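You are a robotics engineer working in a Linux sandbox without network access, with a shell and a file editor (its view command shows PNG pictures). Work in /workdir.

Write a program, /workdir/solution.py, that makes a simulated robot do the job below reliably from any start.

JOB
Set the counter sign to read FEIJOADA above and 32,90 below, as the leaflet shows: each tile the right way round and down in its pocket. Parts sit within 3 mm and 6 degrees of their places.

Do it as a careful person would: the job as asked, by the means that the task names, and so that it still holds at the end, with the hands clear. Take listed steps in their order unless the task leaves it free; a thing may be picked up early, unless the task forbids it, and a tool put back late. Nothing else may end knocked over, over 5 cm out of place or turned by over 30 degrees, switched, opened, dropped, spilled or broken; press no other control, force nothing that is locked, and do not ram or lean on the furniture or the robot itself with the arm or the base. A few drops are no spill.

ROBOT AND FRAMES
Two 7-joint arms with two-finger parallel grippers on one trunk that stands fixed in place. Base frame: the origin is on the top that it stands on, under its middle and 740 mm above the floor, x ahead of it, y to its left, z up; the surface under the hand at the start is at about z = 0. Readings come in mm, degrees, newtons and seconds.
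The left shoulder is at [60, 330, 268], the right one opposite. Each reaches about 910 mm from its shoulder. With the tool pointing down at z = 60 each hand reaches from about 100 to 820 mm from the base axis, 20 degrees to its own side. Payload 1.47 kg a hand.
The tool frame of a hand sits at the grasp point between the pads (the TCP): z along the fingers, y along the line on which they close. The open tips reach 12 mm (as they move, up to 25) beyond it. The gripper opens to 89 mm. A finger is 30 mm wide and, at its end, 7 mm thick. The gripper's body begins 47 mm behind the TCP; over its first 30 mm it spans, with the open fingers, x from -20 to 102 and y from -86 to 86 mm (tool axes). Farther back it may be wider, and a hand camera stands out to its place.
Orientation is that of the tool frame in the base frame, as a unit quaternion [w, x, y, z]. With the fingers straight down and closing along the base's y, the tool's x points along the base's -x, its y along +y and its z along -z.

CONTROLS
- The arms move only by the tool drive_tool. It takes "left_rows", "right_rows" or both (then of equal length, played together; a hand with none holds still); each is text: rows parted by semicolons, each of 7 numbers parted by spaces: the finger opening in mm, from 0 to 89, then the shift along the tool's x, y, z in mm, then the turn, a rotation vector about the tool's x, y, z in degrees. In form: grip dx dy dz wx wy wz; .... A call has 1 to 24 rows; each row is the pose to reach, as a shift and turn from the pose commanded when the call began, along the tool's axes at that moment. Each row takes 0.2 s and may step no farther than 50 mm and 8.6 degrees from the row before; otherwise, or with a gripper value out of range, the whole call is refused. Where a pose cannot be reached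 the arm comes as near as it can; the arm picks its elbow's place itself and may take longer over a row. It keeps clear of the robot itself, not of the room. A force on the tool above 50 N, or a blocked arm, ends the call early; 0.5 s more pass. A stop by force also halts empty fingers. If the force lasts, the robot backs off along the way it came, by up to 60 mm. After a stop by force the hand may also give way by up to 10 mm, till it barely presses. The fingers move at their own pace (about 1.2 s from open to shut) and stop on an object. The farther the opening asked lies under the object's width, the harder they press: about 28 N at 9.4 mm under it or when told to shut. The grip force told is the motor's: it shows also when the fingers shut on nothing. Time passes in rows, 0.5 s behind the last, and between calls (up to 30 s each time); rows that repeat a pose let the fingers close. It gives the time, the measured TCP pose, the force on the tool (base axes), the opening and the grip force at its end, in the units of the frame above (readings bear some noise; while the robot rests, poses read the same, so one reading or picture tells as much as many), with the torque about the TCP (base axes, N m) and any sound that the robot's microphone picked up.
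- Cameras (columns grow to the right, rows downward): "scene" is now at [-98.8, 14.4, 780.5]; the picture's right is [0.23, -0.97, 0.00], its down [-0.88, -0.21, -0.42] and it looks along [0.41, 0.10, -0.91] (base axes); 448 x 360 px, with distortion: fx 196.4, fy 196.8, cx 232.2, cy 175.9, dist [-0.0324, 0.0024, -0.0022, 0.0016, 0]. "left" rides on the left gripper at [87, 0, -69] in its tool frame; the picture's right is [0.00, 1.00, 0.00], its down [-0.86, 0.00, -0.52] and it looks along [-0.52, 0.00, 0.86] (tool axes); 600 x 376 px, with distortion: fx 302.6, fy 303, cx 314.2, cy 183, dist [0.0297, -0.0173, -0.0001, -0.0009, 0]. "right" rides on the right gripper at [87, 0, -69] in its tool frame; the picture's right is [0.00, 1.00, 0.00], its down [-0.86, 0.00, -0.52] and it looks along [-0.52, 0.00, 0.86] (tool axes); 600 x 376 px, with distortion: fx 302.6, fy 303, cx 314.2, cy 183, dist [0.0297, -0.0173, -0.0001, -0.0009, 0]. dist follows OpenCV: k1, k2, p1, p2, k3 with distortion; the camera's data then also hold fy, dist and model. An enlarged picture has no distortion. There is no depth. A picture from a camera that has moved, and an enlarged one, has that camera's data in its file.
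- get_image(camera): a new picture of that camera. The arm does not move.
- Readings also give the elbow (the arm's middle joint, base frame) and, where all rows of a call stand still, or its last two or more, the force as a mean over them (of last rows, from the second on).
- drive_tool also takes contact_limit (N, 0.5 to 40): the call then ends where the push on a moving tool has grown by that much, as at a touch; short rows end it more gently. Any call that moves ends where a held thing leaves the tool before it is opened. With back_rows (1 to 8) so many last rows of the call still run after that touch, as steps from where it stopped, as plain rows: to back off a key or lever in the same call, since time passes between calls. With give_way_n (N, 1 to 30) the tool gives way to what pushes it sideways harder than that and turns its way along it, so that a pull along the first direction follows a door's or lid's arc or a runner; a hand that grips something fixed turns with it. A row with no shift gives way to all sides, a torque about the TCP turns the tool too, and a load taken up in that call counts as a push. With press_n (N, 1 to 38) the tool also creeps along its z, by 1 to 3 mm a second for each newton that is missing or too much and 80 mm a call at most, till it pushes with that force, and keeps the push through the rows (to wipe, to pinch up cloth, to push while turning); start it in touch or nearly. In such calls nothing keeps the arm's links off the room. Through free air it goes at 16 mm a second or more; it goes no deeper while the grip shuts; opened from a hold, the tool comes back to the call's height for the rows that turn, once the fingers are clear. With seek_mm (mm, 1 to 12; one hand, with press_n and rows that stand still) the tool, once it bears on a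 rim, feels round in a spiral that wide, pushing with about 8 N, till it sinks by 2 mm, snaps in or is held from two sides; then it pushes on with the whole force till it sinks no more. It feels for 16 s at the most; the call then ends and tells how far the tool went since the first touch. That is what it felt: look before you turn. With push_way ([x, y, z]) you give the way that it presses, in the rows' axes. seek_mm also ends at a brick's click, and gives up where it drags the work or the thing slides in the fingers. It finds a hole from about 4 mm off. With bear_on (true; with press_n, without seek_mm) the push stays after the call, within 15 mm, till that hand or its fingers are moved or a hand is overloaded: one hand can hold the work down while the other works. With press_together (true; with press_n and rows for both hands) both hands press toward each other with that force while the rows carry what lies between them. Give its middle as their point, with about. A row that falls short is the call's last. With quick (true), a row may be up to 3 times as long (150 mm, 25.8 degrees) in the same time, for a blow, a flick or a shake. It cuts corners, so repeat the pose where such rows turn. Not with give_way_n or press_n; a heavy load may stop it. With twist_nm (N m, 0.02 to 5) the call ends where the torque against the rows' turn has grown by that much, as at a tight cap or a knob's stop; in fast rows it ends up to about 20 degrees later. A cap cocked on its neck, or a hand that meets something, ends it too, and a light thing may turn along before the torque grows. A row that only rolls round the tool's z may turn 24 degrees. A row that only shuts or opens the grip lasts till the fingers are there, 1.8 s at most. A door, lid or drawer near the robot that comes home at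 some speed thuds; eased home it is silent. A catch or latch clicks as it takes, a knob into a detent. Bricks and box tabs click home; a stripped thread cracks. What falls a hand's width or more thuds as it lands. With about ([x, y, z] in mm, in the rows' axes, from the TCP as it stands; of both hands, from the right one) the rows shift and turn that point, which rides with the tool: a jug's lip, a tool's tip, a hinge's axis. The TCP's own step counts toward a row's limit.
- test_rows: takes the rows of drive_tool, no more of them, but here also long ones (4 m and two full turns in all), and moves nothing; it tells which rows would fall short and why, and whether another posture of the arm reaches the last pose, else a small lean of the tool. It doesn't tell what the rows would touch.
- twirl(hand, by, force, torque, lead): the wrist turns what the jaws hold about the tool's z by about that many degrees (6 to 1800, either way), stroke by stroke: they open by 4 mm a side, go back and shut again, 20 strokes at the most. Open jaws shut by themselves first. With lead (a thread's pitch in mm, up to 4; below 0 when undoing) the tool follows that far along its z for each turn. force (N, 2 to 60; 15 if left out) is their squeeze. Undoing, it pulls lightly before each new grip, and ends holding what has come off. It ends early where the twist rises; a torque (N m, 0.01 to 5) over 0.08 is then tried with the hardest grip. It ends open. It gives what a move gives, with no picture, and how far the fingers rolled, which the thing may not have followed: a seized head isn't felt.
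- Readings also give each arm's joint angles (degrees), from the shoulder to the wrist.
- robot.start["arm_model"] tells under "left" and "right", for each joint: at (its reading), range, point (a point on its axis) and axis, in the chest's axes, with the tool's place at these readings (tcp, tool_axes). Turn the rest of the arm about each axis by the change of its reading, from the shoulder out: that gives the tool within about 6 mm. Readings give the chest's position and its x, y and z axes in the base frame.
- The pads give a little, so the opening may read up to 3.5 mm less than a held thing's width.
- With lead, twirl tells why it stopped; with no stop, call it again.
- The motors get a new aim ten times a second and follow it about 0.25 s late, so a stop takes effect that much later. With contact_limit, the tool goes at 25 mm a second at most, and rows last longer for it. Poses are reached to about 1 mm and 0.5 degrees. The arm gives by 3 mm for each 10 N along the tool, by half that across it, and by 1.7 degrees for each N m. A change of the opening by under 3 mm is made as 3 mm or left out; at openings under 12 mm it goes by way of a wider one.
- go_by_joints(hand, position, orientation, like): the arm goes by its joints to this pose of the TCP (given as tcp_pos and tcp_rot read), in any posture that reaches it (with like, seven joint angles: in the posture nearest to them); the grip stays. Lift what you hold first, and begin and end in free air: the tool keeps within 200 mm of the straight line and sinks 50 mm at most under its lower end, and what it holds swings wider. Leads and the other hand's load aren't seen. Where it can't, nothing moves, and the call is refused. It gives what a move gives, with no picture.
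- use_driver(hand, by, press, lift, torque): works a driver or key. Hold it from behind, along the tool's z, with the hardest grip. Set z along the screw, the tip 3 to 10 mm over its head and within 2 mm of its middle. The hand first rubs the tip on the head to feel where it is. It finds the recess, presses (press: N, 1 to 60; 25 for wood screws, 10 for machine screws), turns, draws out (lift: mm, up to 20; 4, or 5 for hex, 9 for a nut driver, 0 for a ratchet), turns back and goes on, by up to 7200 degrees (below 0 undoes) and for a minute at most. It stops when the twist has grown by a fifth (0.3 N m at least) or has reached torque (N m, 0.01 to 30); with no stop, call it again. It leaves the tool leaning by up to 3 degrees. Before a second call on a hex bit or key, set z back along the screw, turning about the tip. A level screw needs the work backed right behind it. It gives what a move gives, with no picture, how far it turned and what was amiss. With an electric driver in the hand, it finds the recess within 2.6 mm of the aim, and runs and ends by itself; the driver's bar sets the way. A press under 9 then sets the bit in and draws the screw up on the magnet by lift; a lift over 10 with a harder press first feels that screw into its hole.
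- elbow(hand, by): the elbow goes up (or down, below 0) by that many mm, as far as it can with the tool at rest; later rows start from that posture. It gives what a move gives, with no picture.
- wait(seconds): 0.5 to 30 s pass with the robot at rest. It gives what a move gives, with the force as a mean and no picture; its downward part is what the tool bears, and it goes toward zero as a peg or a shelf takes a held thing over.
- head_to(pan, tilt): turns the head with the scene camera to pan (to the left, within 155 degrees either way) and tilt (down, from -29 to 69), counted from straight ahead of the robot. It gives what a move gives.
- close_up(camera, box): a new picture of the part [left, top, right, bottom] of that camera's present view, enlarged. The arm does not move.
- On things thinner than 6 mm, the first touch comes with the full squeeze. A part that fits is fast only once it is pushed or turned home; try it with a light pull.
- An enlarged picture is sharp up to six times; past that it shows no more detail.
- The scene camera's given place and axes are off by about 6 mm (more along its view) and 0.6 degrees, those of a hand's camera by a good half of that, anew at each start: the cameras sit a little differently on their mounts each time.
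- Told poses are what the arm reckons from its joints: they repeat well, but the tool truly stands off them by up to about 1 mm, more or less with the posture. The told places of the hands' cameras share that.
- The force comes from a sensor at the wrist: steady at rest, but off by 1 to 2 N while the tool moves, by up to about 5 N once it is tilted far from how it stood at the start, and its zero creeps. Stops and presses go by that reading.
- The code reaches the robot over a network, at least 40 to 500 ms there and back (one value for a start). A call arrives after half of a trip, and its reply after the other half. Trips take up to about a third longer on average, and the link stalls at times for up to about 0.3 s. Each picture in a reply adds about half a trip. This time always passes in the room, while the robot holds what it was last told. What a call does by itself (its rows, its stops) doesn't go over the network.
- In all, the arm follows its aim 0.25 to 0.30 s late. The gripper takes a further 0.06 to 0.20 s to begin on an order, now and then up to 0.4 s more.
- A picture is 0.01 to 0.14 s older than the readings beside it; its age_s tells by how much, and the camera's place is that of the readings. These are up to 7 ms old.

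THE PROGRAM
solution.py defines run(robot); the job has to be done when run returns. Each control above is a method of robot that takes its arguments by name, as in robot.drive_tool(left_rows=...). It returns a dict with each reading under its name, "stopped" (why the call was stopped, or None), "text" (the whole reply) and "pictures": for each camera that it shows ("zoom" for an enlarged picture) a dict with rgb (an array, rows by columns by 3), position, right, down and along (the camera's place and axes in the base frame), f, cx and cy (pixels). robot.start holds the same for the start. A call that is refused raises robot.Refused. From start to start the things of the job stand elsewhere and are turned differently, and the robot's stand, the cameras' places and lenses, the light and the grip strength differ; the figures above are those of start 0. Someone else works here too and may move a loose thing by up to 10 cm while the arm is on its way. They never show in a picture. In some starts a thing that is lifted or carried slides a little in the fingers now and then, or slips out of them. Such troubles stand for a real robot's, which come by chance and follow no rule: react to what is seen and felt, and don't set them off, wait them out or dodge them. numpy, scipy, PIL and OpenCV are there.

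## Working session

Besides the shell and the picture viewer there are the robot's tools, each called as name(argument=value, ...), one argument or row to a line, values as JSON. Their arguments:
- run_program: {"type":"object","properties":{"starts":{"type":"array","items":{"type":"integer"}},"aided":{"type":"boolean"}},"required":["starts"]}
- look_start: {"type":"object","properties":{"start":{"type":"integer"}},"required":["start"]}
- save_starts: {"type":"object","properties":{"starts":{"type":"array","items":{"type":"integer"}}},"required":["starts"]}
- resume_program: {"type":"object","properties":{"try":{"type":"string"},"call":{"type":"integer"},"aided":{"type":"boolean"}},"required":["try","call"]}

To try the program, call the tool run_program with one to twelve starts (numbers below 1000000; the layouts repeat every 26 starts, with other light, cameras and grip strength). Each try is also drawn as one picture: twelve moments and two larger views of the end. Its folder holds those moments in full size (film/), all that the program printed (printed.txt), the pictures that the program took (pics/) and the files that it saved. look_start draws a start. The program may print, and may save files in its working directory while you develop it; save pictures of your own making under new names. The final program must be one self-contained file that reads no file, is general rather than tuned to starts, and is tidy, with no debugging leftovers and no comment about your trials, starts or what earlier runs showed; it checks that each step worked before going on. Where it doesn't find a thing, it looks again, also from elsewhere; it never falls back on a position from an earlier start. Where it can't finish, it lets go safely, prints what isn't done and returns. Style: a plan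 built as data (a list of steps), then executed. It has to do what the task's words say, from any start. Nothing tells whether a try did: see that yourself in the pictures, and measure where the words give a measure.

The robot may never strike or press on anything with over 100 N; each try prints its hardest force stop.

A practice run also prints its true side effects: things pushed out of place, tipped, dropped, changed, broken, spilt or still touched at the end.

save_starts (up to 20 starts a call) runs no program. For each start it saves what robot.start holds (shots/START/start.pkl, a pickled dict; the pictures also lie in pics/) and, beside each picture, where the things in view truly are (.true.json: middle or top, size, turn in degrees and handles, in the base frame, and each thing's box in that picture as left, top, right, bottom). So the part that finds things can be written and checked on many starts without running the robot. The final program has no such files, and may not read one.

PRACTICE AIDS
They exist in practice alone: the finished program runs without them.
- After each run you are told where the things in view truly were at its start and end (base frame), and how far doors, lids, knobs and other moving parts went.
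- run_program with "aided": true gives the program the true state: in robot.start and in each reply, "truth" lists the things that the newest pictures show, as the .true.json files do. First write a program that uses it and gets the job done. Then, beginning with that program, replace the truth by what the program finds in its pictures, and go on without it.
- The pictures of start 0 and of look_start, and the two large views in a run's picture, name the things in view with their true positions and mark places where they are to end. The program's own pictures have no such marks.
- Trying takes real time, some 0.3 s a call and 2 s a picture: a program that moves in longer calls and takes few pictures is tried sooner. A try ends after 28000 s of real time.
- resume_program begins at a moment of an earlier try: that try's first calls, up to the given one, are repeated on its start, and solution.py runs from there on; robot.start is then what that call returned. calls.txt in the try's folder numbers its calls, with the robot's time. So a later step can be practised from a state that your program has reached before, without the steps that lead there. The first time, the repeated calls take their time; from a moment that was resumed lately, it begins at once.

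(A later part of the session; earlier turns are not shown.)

```bash
cd /workdir && cat src/p4_plan.py
```

```text
# ------------------------------------------------------------------------------ planning

PARKED = np.array([-125.0, -10, 0, 105, 0, 85, 0])
LEAST_ROOM, GOOD_ROOM = 10.0, 26.0      # between the parts of the robot itself


@dataclass(eq=False)
class Grasp:
    """A way to hold a tile: the tool's pose in the tile's axes."""
    pose: np.ndarray
    width: float
    opening: float
    seats: bool         # the fingers leave the tile's lower part free for the pocket
    cost: float = 0.0

    @property
    def load(self):
        return inv(self.pose)


def list_grasps():
    """All grasps, best first: upright, in the middle, and with the fingers well apart."""
    grasps = []
    for side, lean, back, gap, lift in itertools.product(
            range(4), (0, 15, -15, 30, -28, 45, 60), (0, 7, 13), (14, 8), (7.8, 3.5, 11)):
        width, way = TILE[1 - side % 2], 1 if lean >= 0 else -1
        seats = side % 2 == 0 and lift > POCKET[2]
        if seats or lift < POCKET[2]:
            pose = (turn(Z, 90 * side) @ shift(lean / 3 - way * (16 + back), 0, lift - TILE[2])
                    @ turn(X, 180) @ turn(Y, lean) @ shift(16 * way, 0, -tip_reach(width)))
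            cost = (abs(lean) * (2 - way) + lean ** 2 / 60 + 4 * back + 5 * (14 - gap)
                    + 150 * (lift > 8))
            grasps.append(Grasp(pose, width, width + gap, seats, cost))
    return sorted(grasps, key=lambda grasp: grasp.cost)


def approach(tool, up):
    """The tool's poses on its way in: hovering, close above and at the work."""
    close = shift(*(30 * up)) @ tool
    return [close @ shift(z=-45), close, tool]


@dataclass
class Reach:
    """A hand's way in to a tile's pose, and the posture that it starts from."""
    hand: str
    grasp: Grasp
    target: np.ndarray
    posture: np.ndarray
    strain: float

    @property
    def poses(self):
        return approach(self.target @ self.grasp.pose, self.target[:3, 2])


class Planner:
    """Finds grasps, postures and ways that keep clear of everything."""

    def __init__(self, arms, scene):
        self.arms, self.scene, self.grasps = arms, scene, list_grasps()
        self.barred = []            # hands and tool poses that turned out not to work

    def other_parts(self, hand, posture=PARKED):
        """The balls of the trunk, and of the other arm in a posture."""
        other = next(arm for name, arm in self.arms.items() if name != hand)
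        return np.vstack([TRUNK] + [part[0] for part in other.balls(posture[None], hand_balls(89))])

    def clearance(self, hand, postures, balls, others, but=None):
        """For each posture, the least room to the things and to the robot itself."""
        upper, fore, held = self.arms[hand].balls(postures, balls)
        things = self.scene.clearance(np.hstack([fore, held]), but)
        far = others[norm(others[:, :2] - self.arms[hand].points[0, :2], axis=1) > 120]
        held[:, balls[:, 0] > 80, 3] -= 10      # the camera may come nearer than the rest
        return things, np.min([room_between(held, others), room_between(held, upper),
                               room_between(fore, others), room_between(upper, far),
                               room_between(fore[:, 5:], upper[:, :4])], 0)

    def posture_for(self, hand, poses, balls, but=None, room=1.0):
        """The best posture at the first pose from which the hand can go on through the rest,
        and its strain; or None."""
        if any(hand == name and np.less(apart(poses[-1], pose), (5, 5)).all()
               for name, pose in self.barred):
            return None
        arm, others, held = self.arms[hand], self.other_parts(hand), carried(np.array(poses), balls)
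        if self.scene.clearance(held, but).min() < room or room_between(held, others).min() < 0:
            return None
        postures, costs, tight = arm.seeds(poses[-1]), 0, 0
        for number, pose in enumerate(poses[::-1]):
            solved, good = arm.solve(pose, postures)
            if number:
                good &= abs(solved - postures).max(1) < 45
            things, own = self.clearance(hand, solved, balls, others, but)
            good &= (things > room) & (own > LEAST_ROOM)
            if not good.any():
                return None
            postures, costs = solved[good], (costs + arm.strain(solved) / len(poses))[good]
            tight = np.maximum(tight, GOOD_ROOM - own)[good]
        costs += 50 * tight
        return postures[costs.argmin()], costs.min()

    def reach(self, hand, grasp, target, opening, but=None):
        """The way in to take or leave a tile at a target pose, or None."""
        balls = np.vstack([hand_balls(opening), hand_balls(grasp.width)])
        poses = approach(target @ grasp.pose, target[:3, 2])
        found = self.posture_for(hand, poses, balls, but)
        return found and Reach(hand, grasp, target, *found)

    def to_pocket(self, hand, grasp, pocket, but=None):
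        """The way in to a pocket for a tile held with this grasp, or None."""
        angles = (0, 180) if TEXT[pocket] in EITHER_WAY_UP else (0,)
        reaches = (self.reach(hand, grasp, self.scene.face @ seat(pocket) @ turn(Z, angle),
                              grasp.width + 8, but) for angle in angles if grasp.seats)
        return min(filter(None, reaches), key=lambda reach: reach.strain, default=None)

    @staticmethod
    def spares_sign(grasp):
        """Whether the fingers stay above the sign when the tile goes down into a pocket."""
        tips = apply(grasp.pose, grid([-15, 15], [0], [tip_reach(grasp.width)]))
        return tips[:, 2].min() > POCKET[2] - TILE[2] - 0.5

    def to_tile(self, tile, pocket, busy):
        """The way in to take a tile: for its pocket at once, else for a stop on the table."""
        best, best_cost = None, np.inf
        for stop, grasp, hand in itertools.product((False, True), self.grasps, SIDES):
            cost = grasp.cost + 10 * (hand != busy) + 200 * stop
            if grasp.seats == stop or cost >= best_cost:
                continue
            take = self.reach(hand, grasp, tile.pose, grasp.opening, tile)
            if take and cost + 0.3 * take.strain < best_cost:
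                leave = (self.to_stop(hand, grasp, tile.place, pocket, tile) if stop
                         else self.to_pocket(hand, grasp, pocket, tile))
                if leave and cost + 0.3 * (take.strain + leave.strain) < best_cost:
                    best, best_cost = take, cost + 0.3 * (take.strain + leave.strain)
        return best

    def free_places(self, near, but=None):
        """Places on the table that were seen to be free, nearest first."""
        scene = self.scene
        places = grid(np.arange(130, 541, 40), scene.face[1, 3] + span(480, 40), [TILE[2]])
        room = np.min([block.distance(places) for block in scene.blocks(but)[1:]], 0)
        unseen = norm(places[:, None] - scene.unseen, axis=2).min(1, initial=np.inf)
        bases = np.min([norm(places - arm.points[0] * [1, 1, 0], axis=1)
                        for arm in self.arms.values()], 0)
        costs = (norm(places - near, axis=1) + norm(places - scene.face[:3, 3], axis=1)
                 + 8 * np.maximum(90 - room, 0) + 4 * np.maximum(300 - bases, 0)
                 + 1000 * (unseen < 45))
        return places[[k for k in np.argsort(costs) if room[k] > 50]]

    def to_stop(self, hand, grasp, near, pocket=None, but=None):
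        """The way to lay a held tile on the table where it can be taken again for its pocket."""
        takers = [] if pocket is None else list(itertools.islice(
            ((name, other) for other, name in itertools.product(self.grasps, SIDES)
             if self.to_pocket(name, other, pocket, but)), 6))
        for place, angle in itertools.product(self.free_places(near, but)[:24], range(0, 360, 45)):
            target = shift(*place) @ turn(Z, angle)
            reach = self.reach(hand, grasp, target, grasp.opening, but)
            if reach and (pocket is None or any(
                    self.reach(name, next_grasp, target, next_grasp.opening + 10, but)
                    for name, next_grasp in takers)):
                return reach
        return None

    def view(self, hand, point, heading=None):
        """A posture in which a hand's camera looks down on a point, or None."""
        arm, others = self.arms[hand], self.other_parts(hand)
        if heading is None:
            x, y, _ = arm.points[0] - point
            heading = np.degrees(np.arctan2(y, x))
        options = grid(span(150, 30), (-10, 10, -30, 30), (290, 380))
        costs = abs(options[:, 0]) + 1.5 * abs(options[:, 1] + 5) + 0.3 * options[:, 2]
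        for swing, tilt, distance in options[np.argsort(costs)]:
            eye = (shift(*point) @ turn(Z, heading + swing) @ turn(X, 180) @ turn(Y, tilt)
                   @ turn(Z, 90) @ shift(z=-distance))
            if not (self.scene.hides(eye[:3, 3], point[None])
                    | shaded(eye[:3, 3], point[None], others)):
                found = self.posture_for(hand, [eye @ inv(CAMERA)], hand_balls(89), room=25)
                if found and found[1] < 80:
                    return found[0]
        return None

    def stations(self, hand, ends):
        """Postures to pass through: near both ends, and all round the shoulder."""
        arm, stations = self.arms[hand], []
        for end, (x, y, up, back) in itertools.product(ends, (
                (0, 0, 60, 0), (0, 0, 140, 0), (0, 0, 260, 0), (0, 0, 30, 60), (0, 0, 90, 130),
                (110, 0, 70, 0), (-110, 0, 70, 0), (0, 110, 70, 0), (0, -110, 70, 0))):
            solved, good = arm.solve(shift(x, y, up) @ arm.tool(end) @ shift(z=-back), [end])
            stations += list(solved[good])
        for bearing, (pitch, bend), end in itertools.product(
                (-125, -70, -20, 30, 65), ((-10, 105), (-35, 135)), ends):
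            stations.append([bearing, pitch, 0, bend, 0, 180 - bend - pitch, end[6]])
        return stations

    def way(self, hand, first, last, balls, other, refused=()):
        """Postures that lead from the first to the last by clear, straight moves of the joints."""
        arm, others = self.arms[hand], self.other_parts(hand, other)
        stations = np.array([first, last] + self.stations(hand, [first, last]))
        things, own = self.clearance(hand, stations[:2], balls, others)

        def clear(a, b):
            if any(abs(stations[[a, b]] - move).max() < 3 for move in refused):
                return False
            count = int(abs(stations[a] - stations[b]).max() / 2) + 3
            postures = np.linspace(stations[a], stations[b], count)
            path = (arm.links(postures)[6] @ arm.rest)[:, :3, 3]
            if (norm(path - np.linspace(path[0], path[-1], count), axis=1).max() > 170
                    or path[:, 2].min() < min(path[0, 2], path[-1, 2]) - 25):
                return False
            ends = [k for k in (a, b) if k < 2]
            rooms = self.clearance(hand, postures, balls, others)
            return (rooms[0].min() > min([25, *(things[ends] - 2)])
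                    and rooms[1].min() > min([GOOD_ROOM + 6, *(own[ends] - 3)]))

        queue, done = [(0.0, 0.0, [0])], set()
        while queue:
            _, cost, path = heapq.heappop(queue)
            here = path[-1]
            if here in done or (here and not clear(*path[-2:])):
                continue
            if here == 1:
                return stations[path[1:]]
            done.add(here)
            weights = [1, 1, 0.7, 0.7, 0.4, 0.4, 0.3]
            steps = norm((stations - stations[here]) * weights, axis=1) + 25
            rests = norm((stations - last) * weights, axis=1)
            for k in set(range(len(stations))) - done:
                heapq.heappush(queue, (cost + steps[k] + rests[k], cost + steps[k], path + [k]))
        return None
```

```bash
cd /workdir && cat src/p6_job.py
```

```text
# ------------------------------------------------------------------------------ the job


TRIES = [(0, 0), (1, 0), (-1, 0), (0, 1), (0, -1), (1, 1), (-1, -1), (1, -1), (-1, 1)]


def note(*words):
    print(*words)


class Job:
    """The steps of the job. Each one checks its own result."""

    def __init__(self, robot):
        self.body, self.scene, self.reader = Body(robot), Scene(), Reader()
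        self.arms = {hand: Arm(robot.start, hand) for hand in SIDES}
        self.planner = Planner(self.arms, self.scene)
        self.busy = "left"          # the hand in use; the other one is parked
        self.held = None            # the tile in that hand, and its grasp
        self.hint = None            # where a tile was last lost
        self.inspected = set()      # the pockets that the last look over the sign found right

    # Getting about.

    def balls(self, hand):
        load = self.held[1].load if self.held and hand == self.busy else None
        return hand_balls(self.body.gap(hand), load)

    def check_hold(self):
        if self.held and self.body.gap(self.busy) < self.held[1].width - 4:
            glyph, self.held = self.held[0].glyph, None
            self.lose(self.body.pose(self.busy)[:3, 3])
            raise Setback(f"the {glyph} slipped out of the fingers")

    def lose(self, place):
        self.hint = place
        self.scene.forget_view()

    def move(self, hand, goal):
        """Take an arm to a posture by a clear way."""
        arm, other = self.arms[hand], next(name for name in SIDES if name != hand)
        refused = []
        for _ in range(6):
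            if abs(self.body.posture(hand) - goal).max() < 1.5:
                return
            way = self.planner.way(hand, self.body.posture(hand), goal, self.balls(hand),
                                   self.body.posture(other), refused)
            if way is None:
                break
            for posture in way:
                before = self.body.posture(hand)
                try:
                    stopped = self.body.swing(hand, posture, arm.tool(posture))
                except Setback as why:
                    stopped = why
                self.check_hold()
                if stopped:
                    note("   move:", stopped, before, posture.round())
                    refused.append(np.array([before, posture]))
                    break
            else:
                return
        raise Setback(f"the {hand} arm found no clear way")

    def travel(self, hand, posture):
        """Take an arm to a posture, with the other arm parked."""
        if hand != self.busy:
            self.move(self.busy, PARKED)
            self.busy = hand
        self.move(hand, posture)

    def hover(self, reach):
        """Go to where a reach begins, and make sure that the arm can follow it."""
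        try:
            self.travel(reach.hand, reach.posture)
            if not self.body.can_drive(reach.hand, reach.poses[1:]):
                raise Setback("the arm can't go in this way: " + self.body.reading["text"])
        except Setback:
            self.planner.barred.append((reach.hand, reach.poses[-1]))
            raise

    def back_out(self, up):
        self.body.drive(self.busy, approach(self.body.aims[self.busy], up)[1::-1])

    # Looking.

    def take_in(self, picture):
        """Note the loose tiles that a picture shows, and which part of the table it shows."""
        scene, eye, hand = self.scene, picture.pose[:3, 3], picture.camera
        seats = np.array([(scene.face @ seat(k))[:3, 3] for k in scene.seated]).reshape(-1, 3)

        def on_the_table(spot):
            return picture.sharpness(spot) > 0.45 and not scene.hides(eye, spot[None])[0]

        def on_the_sign(spot):
            return picture.sharpness(spot) > 0.45 and (norm(seats - spot, axis=1) > 15).all()

        found = self.reader.tiles(picture, shift(*eye[:2], TILE[2]), (420, 420), on_the_table)
        raised = self.reader.tiles(picture, scene.face @ shift(z=15), np.add(SIGN_HALF, 20),
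                                   on_the_sign, (9, 9, 4, 8, 8, 30))
        found += [tile for tile in raised if on_the_sign(tile.place)
                  and (tile.glyph != "I" or self.reader.is_plain(picture, tile))]
        note("   saw", [(t.glyph, *t.place.round().tolist()) for t in found if not any(
            o.glyph == t.glyph and norm(o.place - t.place) < 5 for o in scene.tiles)])
        for tile in found:
            near = [old for old in scene.tiles if norm(old.place - tile.place) < 22]
            if all(tile.sharpness > min(0.8 * old.sharpness, 1.0) for old in near):
                scene.tiles = [old for old in scene.tiles if old not in near and (
                    old.glyph != tile.glyph or TEXT.count(tile.glyph) > 1)] + [tile]
        fingers = carried(self.body.pose(hand)[None], self.balls(hand))[0]
        shading = np.vstack([self.planner.other_parts(hand),
                             fingers[norm(fingers[:, :3] - eye, axis=1) > 70]])
        points = scene.unseen
        scene.unseen = points[~picture.shows(points, 25) | scene.hides(eye, points)
                              | shaded(eye, points, shading)
                              | (norm(points - eye, axis=1) > min(480, 1.7 * eye[2]))]
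        return found

    def look_down(self, point, heading=None, hands=None):
        """A picture of a point from above, by the first hand that can take one, or None."""
        for hand in hands or sorted(SIDES, key=lambda name: name != self.busy):
            posture = self.planner.view(hand, point, heading)
            if posture is not None:
                try:
                    self.travel(hand, posture)
                except Setback as why:
                    print(why)
                    continue
                return self.body.picture(hand)
        return None

    def find(self, glyph):
        """A loose tile with this character; the table is searched till one shows."""
        scene = self.scene
        for _ in range(30):
            tiles = [tile for tile in scene.tiles if tile.glyph == glyph]
            if tiles or len(scene.unseen) == 0:
                break
            near = scene.face[:3, 3] if self.hint is None else self.hint
            points = scene.unseen
            weights = np.exp(-norm(points - near, axis=1) / (130 if self.hint is None else 60))
            point = points[np.argmax((norm(points[:, None] - points, axis=2) < 130) @ weights)]
            picture = self.look_down(point)
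            note("   search", glyph, point, len(points))
            if picture:
                self.take_in(picture)
            scene.unseen = scene.unseen[norm(scene.unseen - point, axis=1) > 45]
        self.hint = None
        if not tiles:
            scene.forget_view()
            raise LookupError(f"no tile {glyph} is to be seen")
        return tiles[0]

    def measure_sign(self, picture):
        """The sign's face as a picture shows it, or None where it is not near its known place."""
        scene, known = self.scene, place_of(self.scene.face @ inv(FACE))
        if (abs(find_sign(picture, known)[0] - known) > (12, 12, 5)).any():
            note("   sign gone", find_sign(picture, known), known)
            return None
        face, marks = fit_sign(picture, scene.face, set(range(len(POCKETS))) - scene.seated,
                               (1.5, 1.5, 0.4, 0.05, 0.05, 0.4))
        note("   sign", as_six(inv(scene.face) @ face).round(2), len(marks))
        if len(marks) < 8:
            return None
        scene.face = on_table(place_of(face @ inv(FACE))) @ FACE
        return face

    def measure_grasp(self, picture):
        """Find how the tile truly lies in the fingers; tells whether it shows there."""
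        tile, grasp = self.held
        tool = self.body.pose(self.busy)
        pads, pose = tool @ shift(z=20), tool @ grasp.load
        slides = nudge(grid(span(10, 2), [0], span(10, 2), [0], span(30, 6), [0]))
        poses = pads @ slides @ inv(pads) @ pose
        scores = self.reader.scores(picture, tile.glyph, poses)[:, 0]
        fits = [self.reader.fit(picture, tile.glyph, guess, (2, 0.5, 1.5, 0.2, spread, 0.2))
                for guess, spread in ((pose, 0.7), (poses[scores.argmax()], 6))]
        scores = [self.reader.score(picture, tile.glyph, fit) for fit in fits]
        fit = fits[int(scores[1] > scores[0] + 0.02)]
        note("   held", tile.glyph, as_six(inv(pose) @ fit).round(2), np.round(scores, 2),
             as_six(inv(pose) @ fits[1]).round(2), round(grasp.pose[0, 0], 2))
        if max(scores) > 0.75:
            self.held = tile, Grasp(inv(fit) @ tool, grasp.width, grasp.opening, grasp.seats)
        return max(scores) > 0.75

    def is_seated(self, picture, face, pocket, depth):
        """Whether the right tile lies level in a pocket; `depth` is how far its height is sought."""
        glyph, place = TEXT[pocket], face @ seat(pocket)
        pose = self.reader.fit(picture, glyph, place, (3, 3, depth, 3, 3, 6))
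        six, score = as_six(inv(place) @ pose), self.reader.score(picture, glyph, pose)
        note("   seated", glyph, six.round(1), round(score, 2))
        return score > 0.75 and norm(six[:2]) < 5 and six[2] < 2.5 and norm(six[3:]) < 5

    # Handling a tile.

    def take(self, pocket):
        """Look at the tile from close by, and grip it."""
        body, scene, glyph = self.body, self.scene, TEXT[pocket]
        for _ in range(5):
            tile = self.find(glyph)
            reach = self.planner.to_tile(tile, pocket, self.busy)
            if reach is None:
                raise LookupError(f"the {glyph} is out of reach")
            hand, grasp = reach.hand, reach.grasp
            note("  take", glyph, hand, tile.place.round(), "cost", grasp.cost, grasp.width,
                 reach.posture.round())
            self.hover(reach)
            body.grip(hand, grasp.opening)
            found = self.take_in(body.picture(hand))
            if tile in scene.tiles:
                scene.tiles.remove(tile)
                self.lose(tile.place)
            angles = (0, 180) if glyph in EITHER_WAY_UP else (0,)
            for seen, angle in itertools.product(found, angles):
                pose = seen.pose @ turn(Z, angle)
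                if seen.glyph == glyph and np.less(apart(pose, tile.pose), (20, 12)).all():
                    seen.pose = pose
                    reach = self.planner.reach(hand, grasp, pose, grasp.opening, seen)
                    if reach:
                        return self.grip_tile(seen, reach)
        raise Setback(f"the {glyph} was not where it had been seen")

    def go_in(self, reach):
        """Go down a reach as far as it is free; tells how far the tool stays off its end."""
        _, close, end = reach.poses
        stopped = (self.body.drive(reach.hand, [close], contact_limit=8)
                   or self.body.drive(reach.hand, [end], contact_limit=8))
        note("   in", stopped, as_six(inv(end) @ self.body.pose(reach.hand)).round(1))
        self.check_hold()
        return apart(end, self.body.pose(reach.hand))[0]

    def grip_tile(self, tile, reach):
        body, hand, grasp = self.body, reach.hand, reach.grasp
        gripped = self.go_in(reach) < 3
        if gripped:
            body.grip(hand, grasp.width - 12)
            gripped = abs(body.gap(hand) - grasp.width) < 3.5
        if gripped:
            self.scene.tiles.remove(tile)
            self.held = tile, grasp
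        else:
            body.grip(hand, grasp.opening)
        self.back_out(tile.pose[:3, 2])
        self.check_hold()
        if not gripped:
            raise Setback(f"the fingers did not get hold of the {tile.glyph}")

    def let_go(self, opening, up):
        self.held = None
        self.body.grip(self.busy, opening)
        self.back_out(up)

    def lay_down(self, pocket=None):
        """Put the held tile on a free part of the table."""
        hand, (tile, grasp) = self.busy, self.held
        near = self.body.pose(hand)[:3, 3]
        reach = (self.planner.to_stop(hand, grasp, near, pocket)
                 or self.planner.to_stop(hand, grasp, near))
        if reach is None:
            raise Setback("there is no free place on the table")
        note("  lay", reach.target[:3, 3].round(), reach.posture.round())
        self.hover(reach)
        self.measure_grasp(self.body.picture(hand))
        reach.grasp = self.held[1]
        if self.go_in(reach) > 6:
            self.planner.barred.append((hand, reach.poses[-1]))
            self.back_out(Z)
            raise Setback("something lies where the tile was to go")
        self.scene.tiles.append(Tile(tile.glyph, reach.target))
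        self.let_go(grasp.opening, Z)

    def lower(self, tool, face):
        """Lower the held tile till the tool is at its pose; where the tile meets the pocket's
        rim, try a little to each side. Tells whether it went in."""
        body, hand, axes = self.body, self.busy, face[:3, :3]

        def at(*offset):
            return shift(*(axes @ offset)) @ tool

        def standing():
            self.check_hold()
            return (body.pose(hand)[:3, 3] - tool[:3, 3]) @ axes

        if body.drive(hand, [at(0, 0, 30), at(0, 0, 11)], stride=8, contact_limit=6):
            return False
        trim = -standing()[:2]
        note("   above", standing().round(2))
        for x, y in trim + 0.9 * np.array(TRIES):
            body.drive(hand, [at(x, y, 10)])
            for _ in range(3):
                stopped = body.drive(hand, [at(x, y, -0.5)], stride=2, contact_limit=5)
                note("   down", bool(stopped), standing().round(2), body.reading[hand + "_wrist_force"])
                if standing()[2] < 1.2:
                    return True
                if standing()[2] > POCKET[2] - 1:
                    break
        return False

    def insert(self, pocket, reach):
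        """Measure tile and pocket in one picture, lower the tile in, let go and look."""
        body, scene, hand = self.body, self.scene, self.busy
        note("  insert", reach.posture.round())
        self.hover(reach)
        picture, within = body.picture(hand), inv(scene.face) @ reach.target
        if not (self.measure_grasp(picture) and self.planner.spares_sign(self.held[1])):
            self.held[1].seats = False
            raise Setback("the tile does not lie well in the fingers")
        grasp, face = self.held[1], self.measure_sign(picture)
        if face is None:
            self.locate_sign()
            raise Setback("the sign was not where it had been seen")
        up, tool = face[:3, 2], face @ within @ grasp.pose
        if not self.lower(tool, face):
            self.back_out(up)
            raise Setback("the tile did not go down into its pocket")
        self.let_go(grasp.width + 8, up)
        picture = body.picture(hand)
        if not self.is_seated(picture, face, pocket, 2.0):
            self.lose(tool[:3, 3])
            self.take_in(picture)
            raise Setback("the tile does not sit in its pocket")
        scene.seated.add(pocket)

    def locate_sign(self, heading=180):
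        """Look at the whole sign and find it anew; returns the picture, or None."""
        scene = self.scene
        picture = self.look_down(scene.face[:3, 3], heading)
        if picture:
            place, score = find_sign(picture, place_of(scene.face @ inv(FACE)), wide=True)
            note("   locate", place, score)
            if score > 0.4:
                scene.face = on_table(place) @ FACE
                self.measure_sign(picture)
                return picture
        return None

    # The steps.

    def clear_view(self):
        """Lift both hands above everything, and swing them out of the head camera's way."""
        for hand in SIDES:
            pose = self.body.pose(hand)
            x, _, z = pose[:3, 3]
            self.body.drive(hand, [shift(min(400 - x, 0), 0, max(380 - z, 0)) @ pose], stride=40)
        for hand in SIDES:
            self.move(hand, PARKED)
        return True

    def survey(self):
        """Find the sign and the leaflet with the head camera."""
        for pan in (0, 25, -25):
            self.body.call("head_to", pan=pan, tilt=65)
            picture = self.body.picture("scene")
            sign, score = find_sign(picture)
            if score > 0.6:
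                leaflet, _ = find_leaflet(picture, sign)
                self.scene.face, self.scene.leaflet = on_table(sign) @ FACE, on_table(leaflet)
                self.scene.wall = find_wall(picture, leaflet)
                self.scene.forget_view()
                return True
        return False

    def calibrate(self, hand):
        """Look at the sign from three sides to learn how a hand's camera truly sits."""
        scene, views = self.scene, []
        for heading in (90, 180, 270):
            picture = self.look_down(scene.face[:3, 3], heading, [hand])
            if picture:
                sign, _ = find_sign(picture, place_of(scene.face @ inv(FACE)))
                _, marks = fit_sign(picture, on_table(sign) @ FACE, range(len(POCKETS)),
                                    (6, 6, 6, 1, 1, 1))
                if len(marks) > 40:
                    views.append((picture, marks))
        if len(views) < 2:
            return False
        sign, mount = fit_mount(views, sign)
        note("calibrated", hand, sign.round(2), mount.round(2), [len(m) for _, m in views])
        moved = on_table(sign) @ FACE
        scene.leaflet = shift(*(moved[:3, 3] - scene.face[:3, 3])) @ scene.leaflet
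        scene.face, self.body.mounts[hand] = moved, mount
        for picture, _ in views:
            self.take_in(Picture(picture.data, hand, mount))
        return True

    def set_tile(self, pocket):
        """Bring the right tile into a pocket, trying anew after each setback."""
        for _ in range(12):
            if pocket in self.scene.seated:
                return True
            try:
                if not self.held:
                    self.take(pocket)
                reach = self.planner.to_pocket(self.busy, self.held[1], pocket)
                if reach:
                    self.insert(pocket, reach)
                else:
                    self.lay_down(pocket)
            except Setback as why:
                print(f"{TEXT[pocket]}: {why}")
            except LookupError as why:
                print(why)
                break
        self.empty_hand()
        return pocket in self.scene.seated

    def inspect(self):
        """Look over the whole sign; a tile that no view shows in its pocket counts as not set."""
        scene = self.scene
        doubtful = scene.seated - self.inspected
        for heading in (180, 120, 240):
            picture = doubtful and self.locate_sign(heading)
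            if picture:
                doubtful = {k for k in doubtful if not self.is_seated(picture, scene.face, k, 0.5)}
        if doubtful:
            self.lose(scene.face[:3, 3])
        scene.seated -= doubtful
        self.inspected = set(scene.seated)
        return len(scene.seated) == len(TEXT)

    def empty_hand(self):
        """Put down whatever is still held."""
        for _ in range(3):
            try:
                if self.held:
                    self.lay_down()
            except Setback as why:
                print(why)

    def withdraw(self):
        self.empty_hand()
        self.move(self.busy, PARKED)
        return True


def run(robot):
    job = Job(robot)
    setting = [(job.set_tile, pocket) for pocket in range(len(TEXT))] + [(job.inspect,)]
    plan = [(job.clear_view,), (job.survey,), (job.calibrate, "right"), (job.calibrate, "left")]
    plan += 2 * setting + [(job.withdraw,)]
    for step, *arguments in plan:
        if not step(*arguments):
            print("not done:", step.__name__, arguments)
    print("END", sorted(job.scene.seated), job.body.reading["clock"])
```

```bash
cd /workdir; cat t_plan.py; cat t_held.py; cat t_bias.py; cat src/glyph_block.txt | cut -c1-200 | head -12; ls runs
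```

```text
from sol import *
import pickle,time,sys
L=pickle.load(open('layouts.pkl','rb')); st=pickle.load(open('shots/0/start.pkl','rb'))
arms={h:Arm(st,h) for h in SIDES}
def scene_of(s):
    l=L[s]; sc=Scene(); sc.face=on_table(l['sign'])@FACE; sc.leaflet=on_table(l['leaflet'])
    sc.tiles=[Tile(g,shift(z=18)@on_table([x,y,w])) for g,x,y,w in l['tiles']]
    sc.unseen=np.zeros((0,3)); sc.wall=l['sign'][0]+460
    return sc
def desc(g):
    lean=np.degrees(np.arcsin(g.pose[2,0])); return f'l{lean:.0f}c{g.cost:.0f}'.replace('l-0','l0').replace('l0c0','')+('s' if g.width<40 else '')
if __name__=='__main__':
  for s in map(int,sys.argv[1:]):
    sc=scene_of(s); P=Planner(arms,sc); out=[]; busy='left'; t0=time.time(); q={h:PARKED for h in SIDES}; legs=[]
    def go(h,post,balls):
        for o in SIDES:
            if o!=h and q[o] is not PARKED:
                w=P.way(o,q[o],PARKED,hand_balls(56),q[h]); q[o]=PARKED
                if w is None: out.append('NOPARK')
        w=P.way(h,q[h],post,balls,PARKED); q[h]=post
        if w is None: out.append('NOWAY')
        else: legs.append(len(w))
    for h in SIDES:
        for hd in (90,180,270):
            v=P.view(h,sc.face[:3,3],hd)
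            if v is None: out.append('NOVIEW')
            else: go(h,v,hand_balls(89))
    for k,g in enumerate(TEXT):
        t=[t for t in sc.tiles if t.glyph==g][0]; txt=g+':'
        for it in range(3):
            r=P.to_tile(t,k,busy)
            if not r: txt+=f'NONE({t.place[0]:.0f},{t.place[1]:.0f})'; break
            busy=r.hand; txt+=r.hand[0].upper()+desc(r.grasp)+(f'!{r.strain:.0f}' if r.strain>120 else ''); go(busy,r.posture,hand_balls(r.grasp.opening)); sc.tiles.remove(t)
            p=P.to_pocket(busy,r.grasp,k)
            if p: txt+=(f'/!{p.strain:.0f}' if p.strain>120 else ''); go(busy,p.posture,hand_balls(r.grasp.width,r.grasp.load)); sc.seated.add(k); break
            p=P.to_stop(busy,r.grasp,t.place,k); go(busy,p.posture,hand_balls(r.grasp.width,r.grasp.load))
            t=Tile(g,p.target); sc.tiles.append(t); txt+=f'>({t.place[0]:.0f},{t.place[1]:.0f})'
        out.append(txt)
    print(s,' '.join(out),f'{time.time()-t0:.1f}s legs {np.mean(legs):.1f} {max(legs)}',flush=True)
from sol import *
import json,glob,sys
from PIL import Image
np.set_printoptions(precision=2,suppress=True,linewidth=160)
M={'left':np.array([0.67,3.84,1.4,-0.26,-0.24,-0.04]),'right':np.array([3.83,3.83,.75,.09,.31,.02])}
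def load(f,M=M):
    d=json.load(open(f[:-3]+'json')); d['rgb']=np.array(Image.open(f).convert('RGB')); h=f.split('_')[-1][:-4]
    return Picture(d,h,M.get(h,np.zeros(6)))
def files(r): return sorted(glob.glob(f'runs/{r}/pics/*t.png'),key=lambda f:int(f.split('/')[-1].split('_')[0]))[2:]
if __name__=='__main__':
    rd=Reader(); G=[g for g in list_grasps() if g.seats and g.cost==0]; res={}
    F=files('011_start16')
    for f in F[6::2]:
        p=load(f); tool=p.told@inv(CAMERA)
        for names in ('FEIJOAD','3290'):
            sc=rd.scores(p,names,np.array([tool@g.load for g in G])); i,j=np.unravel_index(sc.argmax(),sc.shape)
            if sc.max()>.5:
                g=names[j]; pose=tool@G[i].load; q=rd.fit(p,g,pose,(3,1,3,.3,10,.3)); s=as_six(inv(pose)@q)*[1-2*i,1,1,1,1-2*i,1]
                if rd.score(p,g,q)>0: res.setdefault(g,[]).append(np.r_[s[[0,2,4]],rd.score(p,g,q)])
    for g,r in res.items(): r=np.array(r); print(' ',g,len(r),'x z pitch score',np.median(r,0),r.std(0),r[:,3].min().round(2))
    P=[load(f) for f in F[:6]]
    for ps in (P[:3],P[3:]):
        print([find_leaflet([p],np.array([605,30,-92.]),[((24,24,6),(3,3,1.5))]) for p in ps], find_leaflet(ps,np.array([605,30,-92.]),[((24,24,6),(3,3,1.5))]))
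        for p in ps:
            f,m=fit_sign(p,on_table([306,50,-90])@FACE,range(12),(6,6,6,1,1,1)); print(as_six(inv(on_table([306,50,-90])@FACE)@f),len(m))
import re,glob,sys,numpy as np
np.set_printoptions(precision=2,suppress=True,linewidth=200)
R={};S={}
for f in [g for a in sys.argv[1:] for g in glob.glob(f'runs/{a}_*/printed.txt')]:
    t=open(f).read()
    for m in re.finditer(r'held (\w) \[([^\]]*)\] \[([^\]]*)\] \[[^\]]*\] (\S+)',t):
        g=m.group(1); v=np.array(m.group(2).split(),float); sc=np.array(m.group(3).split(),float); s=float(m.group(4))
        if abs(s)>.99 and sc[0]>.8 and abs(v[:3]).max()<1.7: R.setdefault(g,[]).append([(-s*v[0]*87-v[2]*82.8)/120,(s*v[0]*82.8-v[2]*87)/120,s*v[1]])
    for m in re.finditer(r'down.*\n +seated (\w) \[([^\]]*)\]',t): S.setdefault(m.group(1),[]).append(np.array(m.group(2).split(),float))
for g in 'FEIJOAD3290':
    r=np.array(R.get(g,[[np.nan]*3])); print(g,len(r),'range,across,y',r.mean(0),r.std(0),'seated',len(S[g]),np.mean(S[g],0),np.std(S[g],0)[2].round(2))
    "F": "108,146 -107,146 -107,-146 -47,-146 -47,-40 103,-40 103,8 -48,8 -45,82 -45,99 108,99",
    "E": "-115,147 -115,-145 116,-145 116,-98 -55,-98 -55,-22 95,-22 95,27 -55,27 -55,98 107,98 "
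         "107,147",
    "I": "-30,145 -30,-147 30,-147 30,145",
    "J": "97,146 -12,147 -18,144 -18,100 38,97 38,-69 34,-80 21,-95 -3,-98 -25,-89 -34,-76 "
         "-41,-57 -98,-64 -96,-84 -82,-113 -58,-135 -18,-147 15,-147 38,-142 69,-127 88,-103 "
         "99,-66 99,132",
    "O": "-17,147 -38,142 -58,134 -72,123 -92,100 -105,75 -112,50 -117,-18 -108,-64 -99,-88 "
         "-72,-122 -56,-133 -32,-143 13,-147 49,-137 68,-124 98,-88 112,-46 117,-19 116,27 "
         "108,68 99,88 88,107 61,132 27,145 | -12,99 12,100 33,92 50,75 65,36 68,-8 60,-53 "
         "52,-71 31,-92 14,-99 -16,-98 -37,-88 -57,-62 -67,-23 -68,2 -66,34 -59,58 -45,82 -34,92",
    "A": "-27,146 -33,135 -115,-146 -67,-146 -46,-74 -31,-70 45,-71 67,-146 113,-146 29,145 | "
002_start1
004_start0
005_start0
006_start0
007_start0
008_start1
008_start5
009_start0
009_start10
009_start11
009_start12
009_start13
009_start2
009_start3
009_start4
009_start6
009_start7
009_start8
009_start9
010_start14
010_start15
010_start16
010_start17
010_start18
010_start19
010_start20
010_start21
010_start22
010_start23
010_start24
010_start25
011_start16
013_start16
014_start16
015_start0
015_start1
015_start2
015_start5
016_start16
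```

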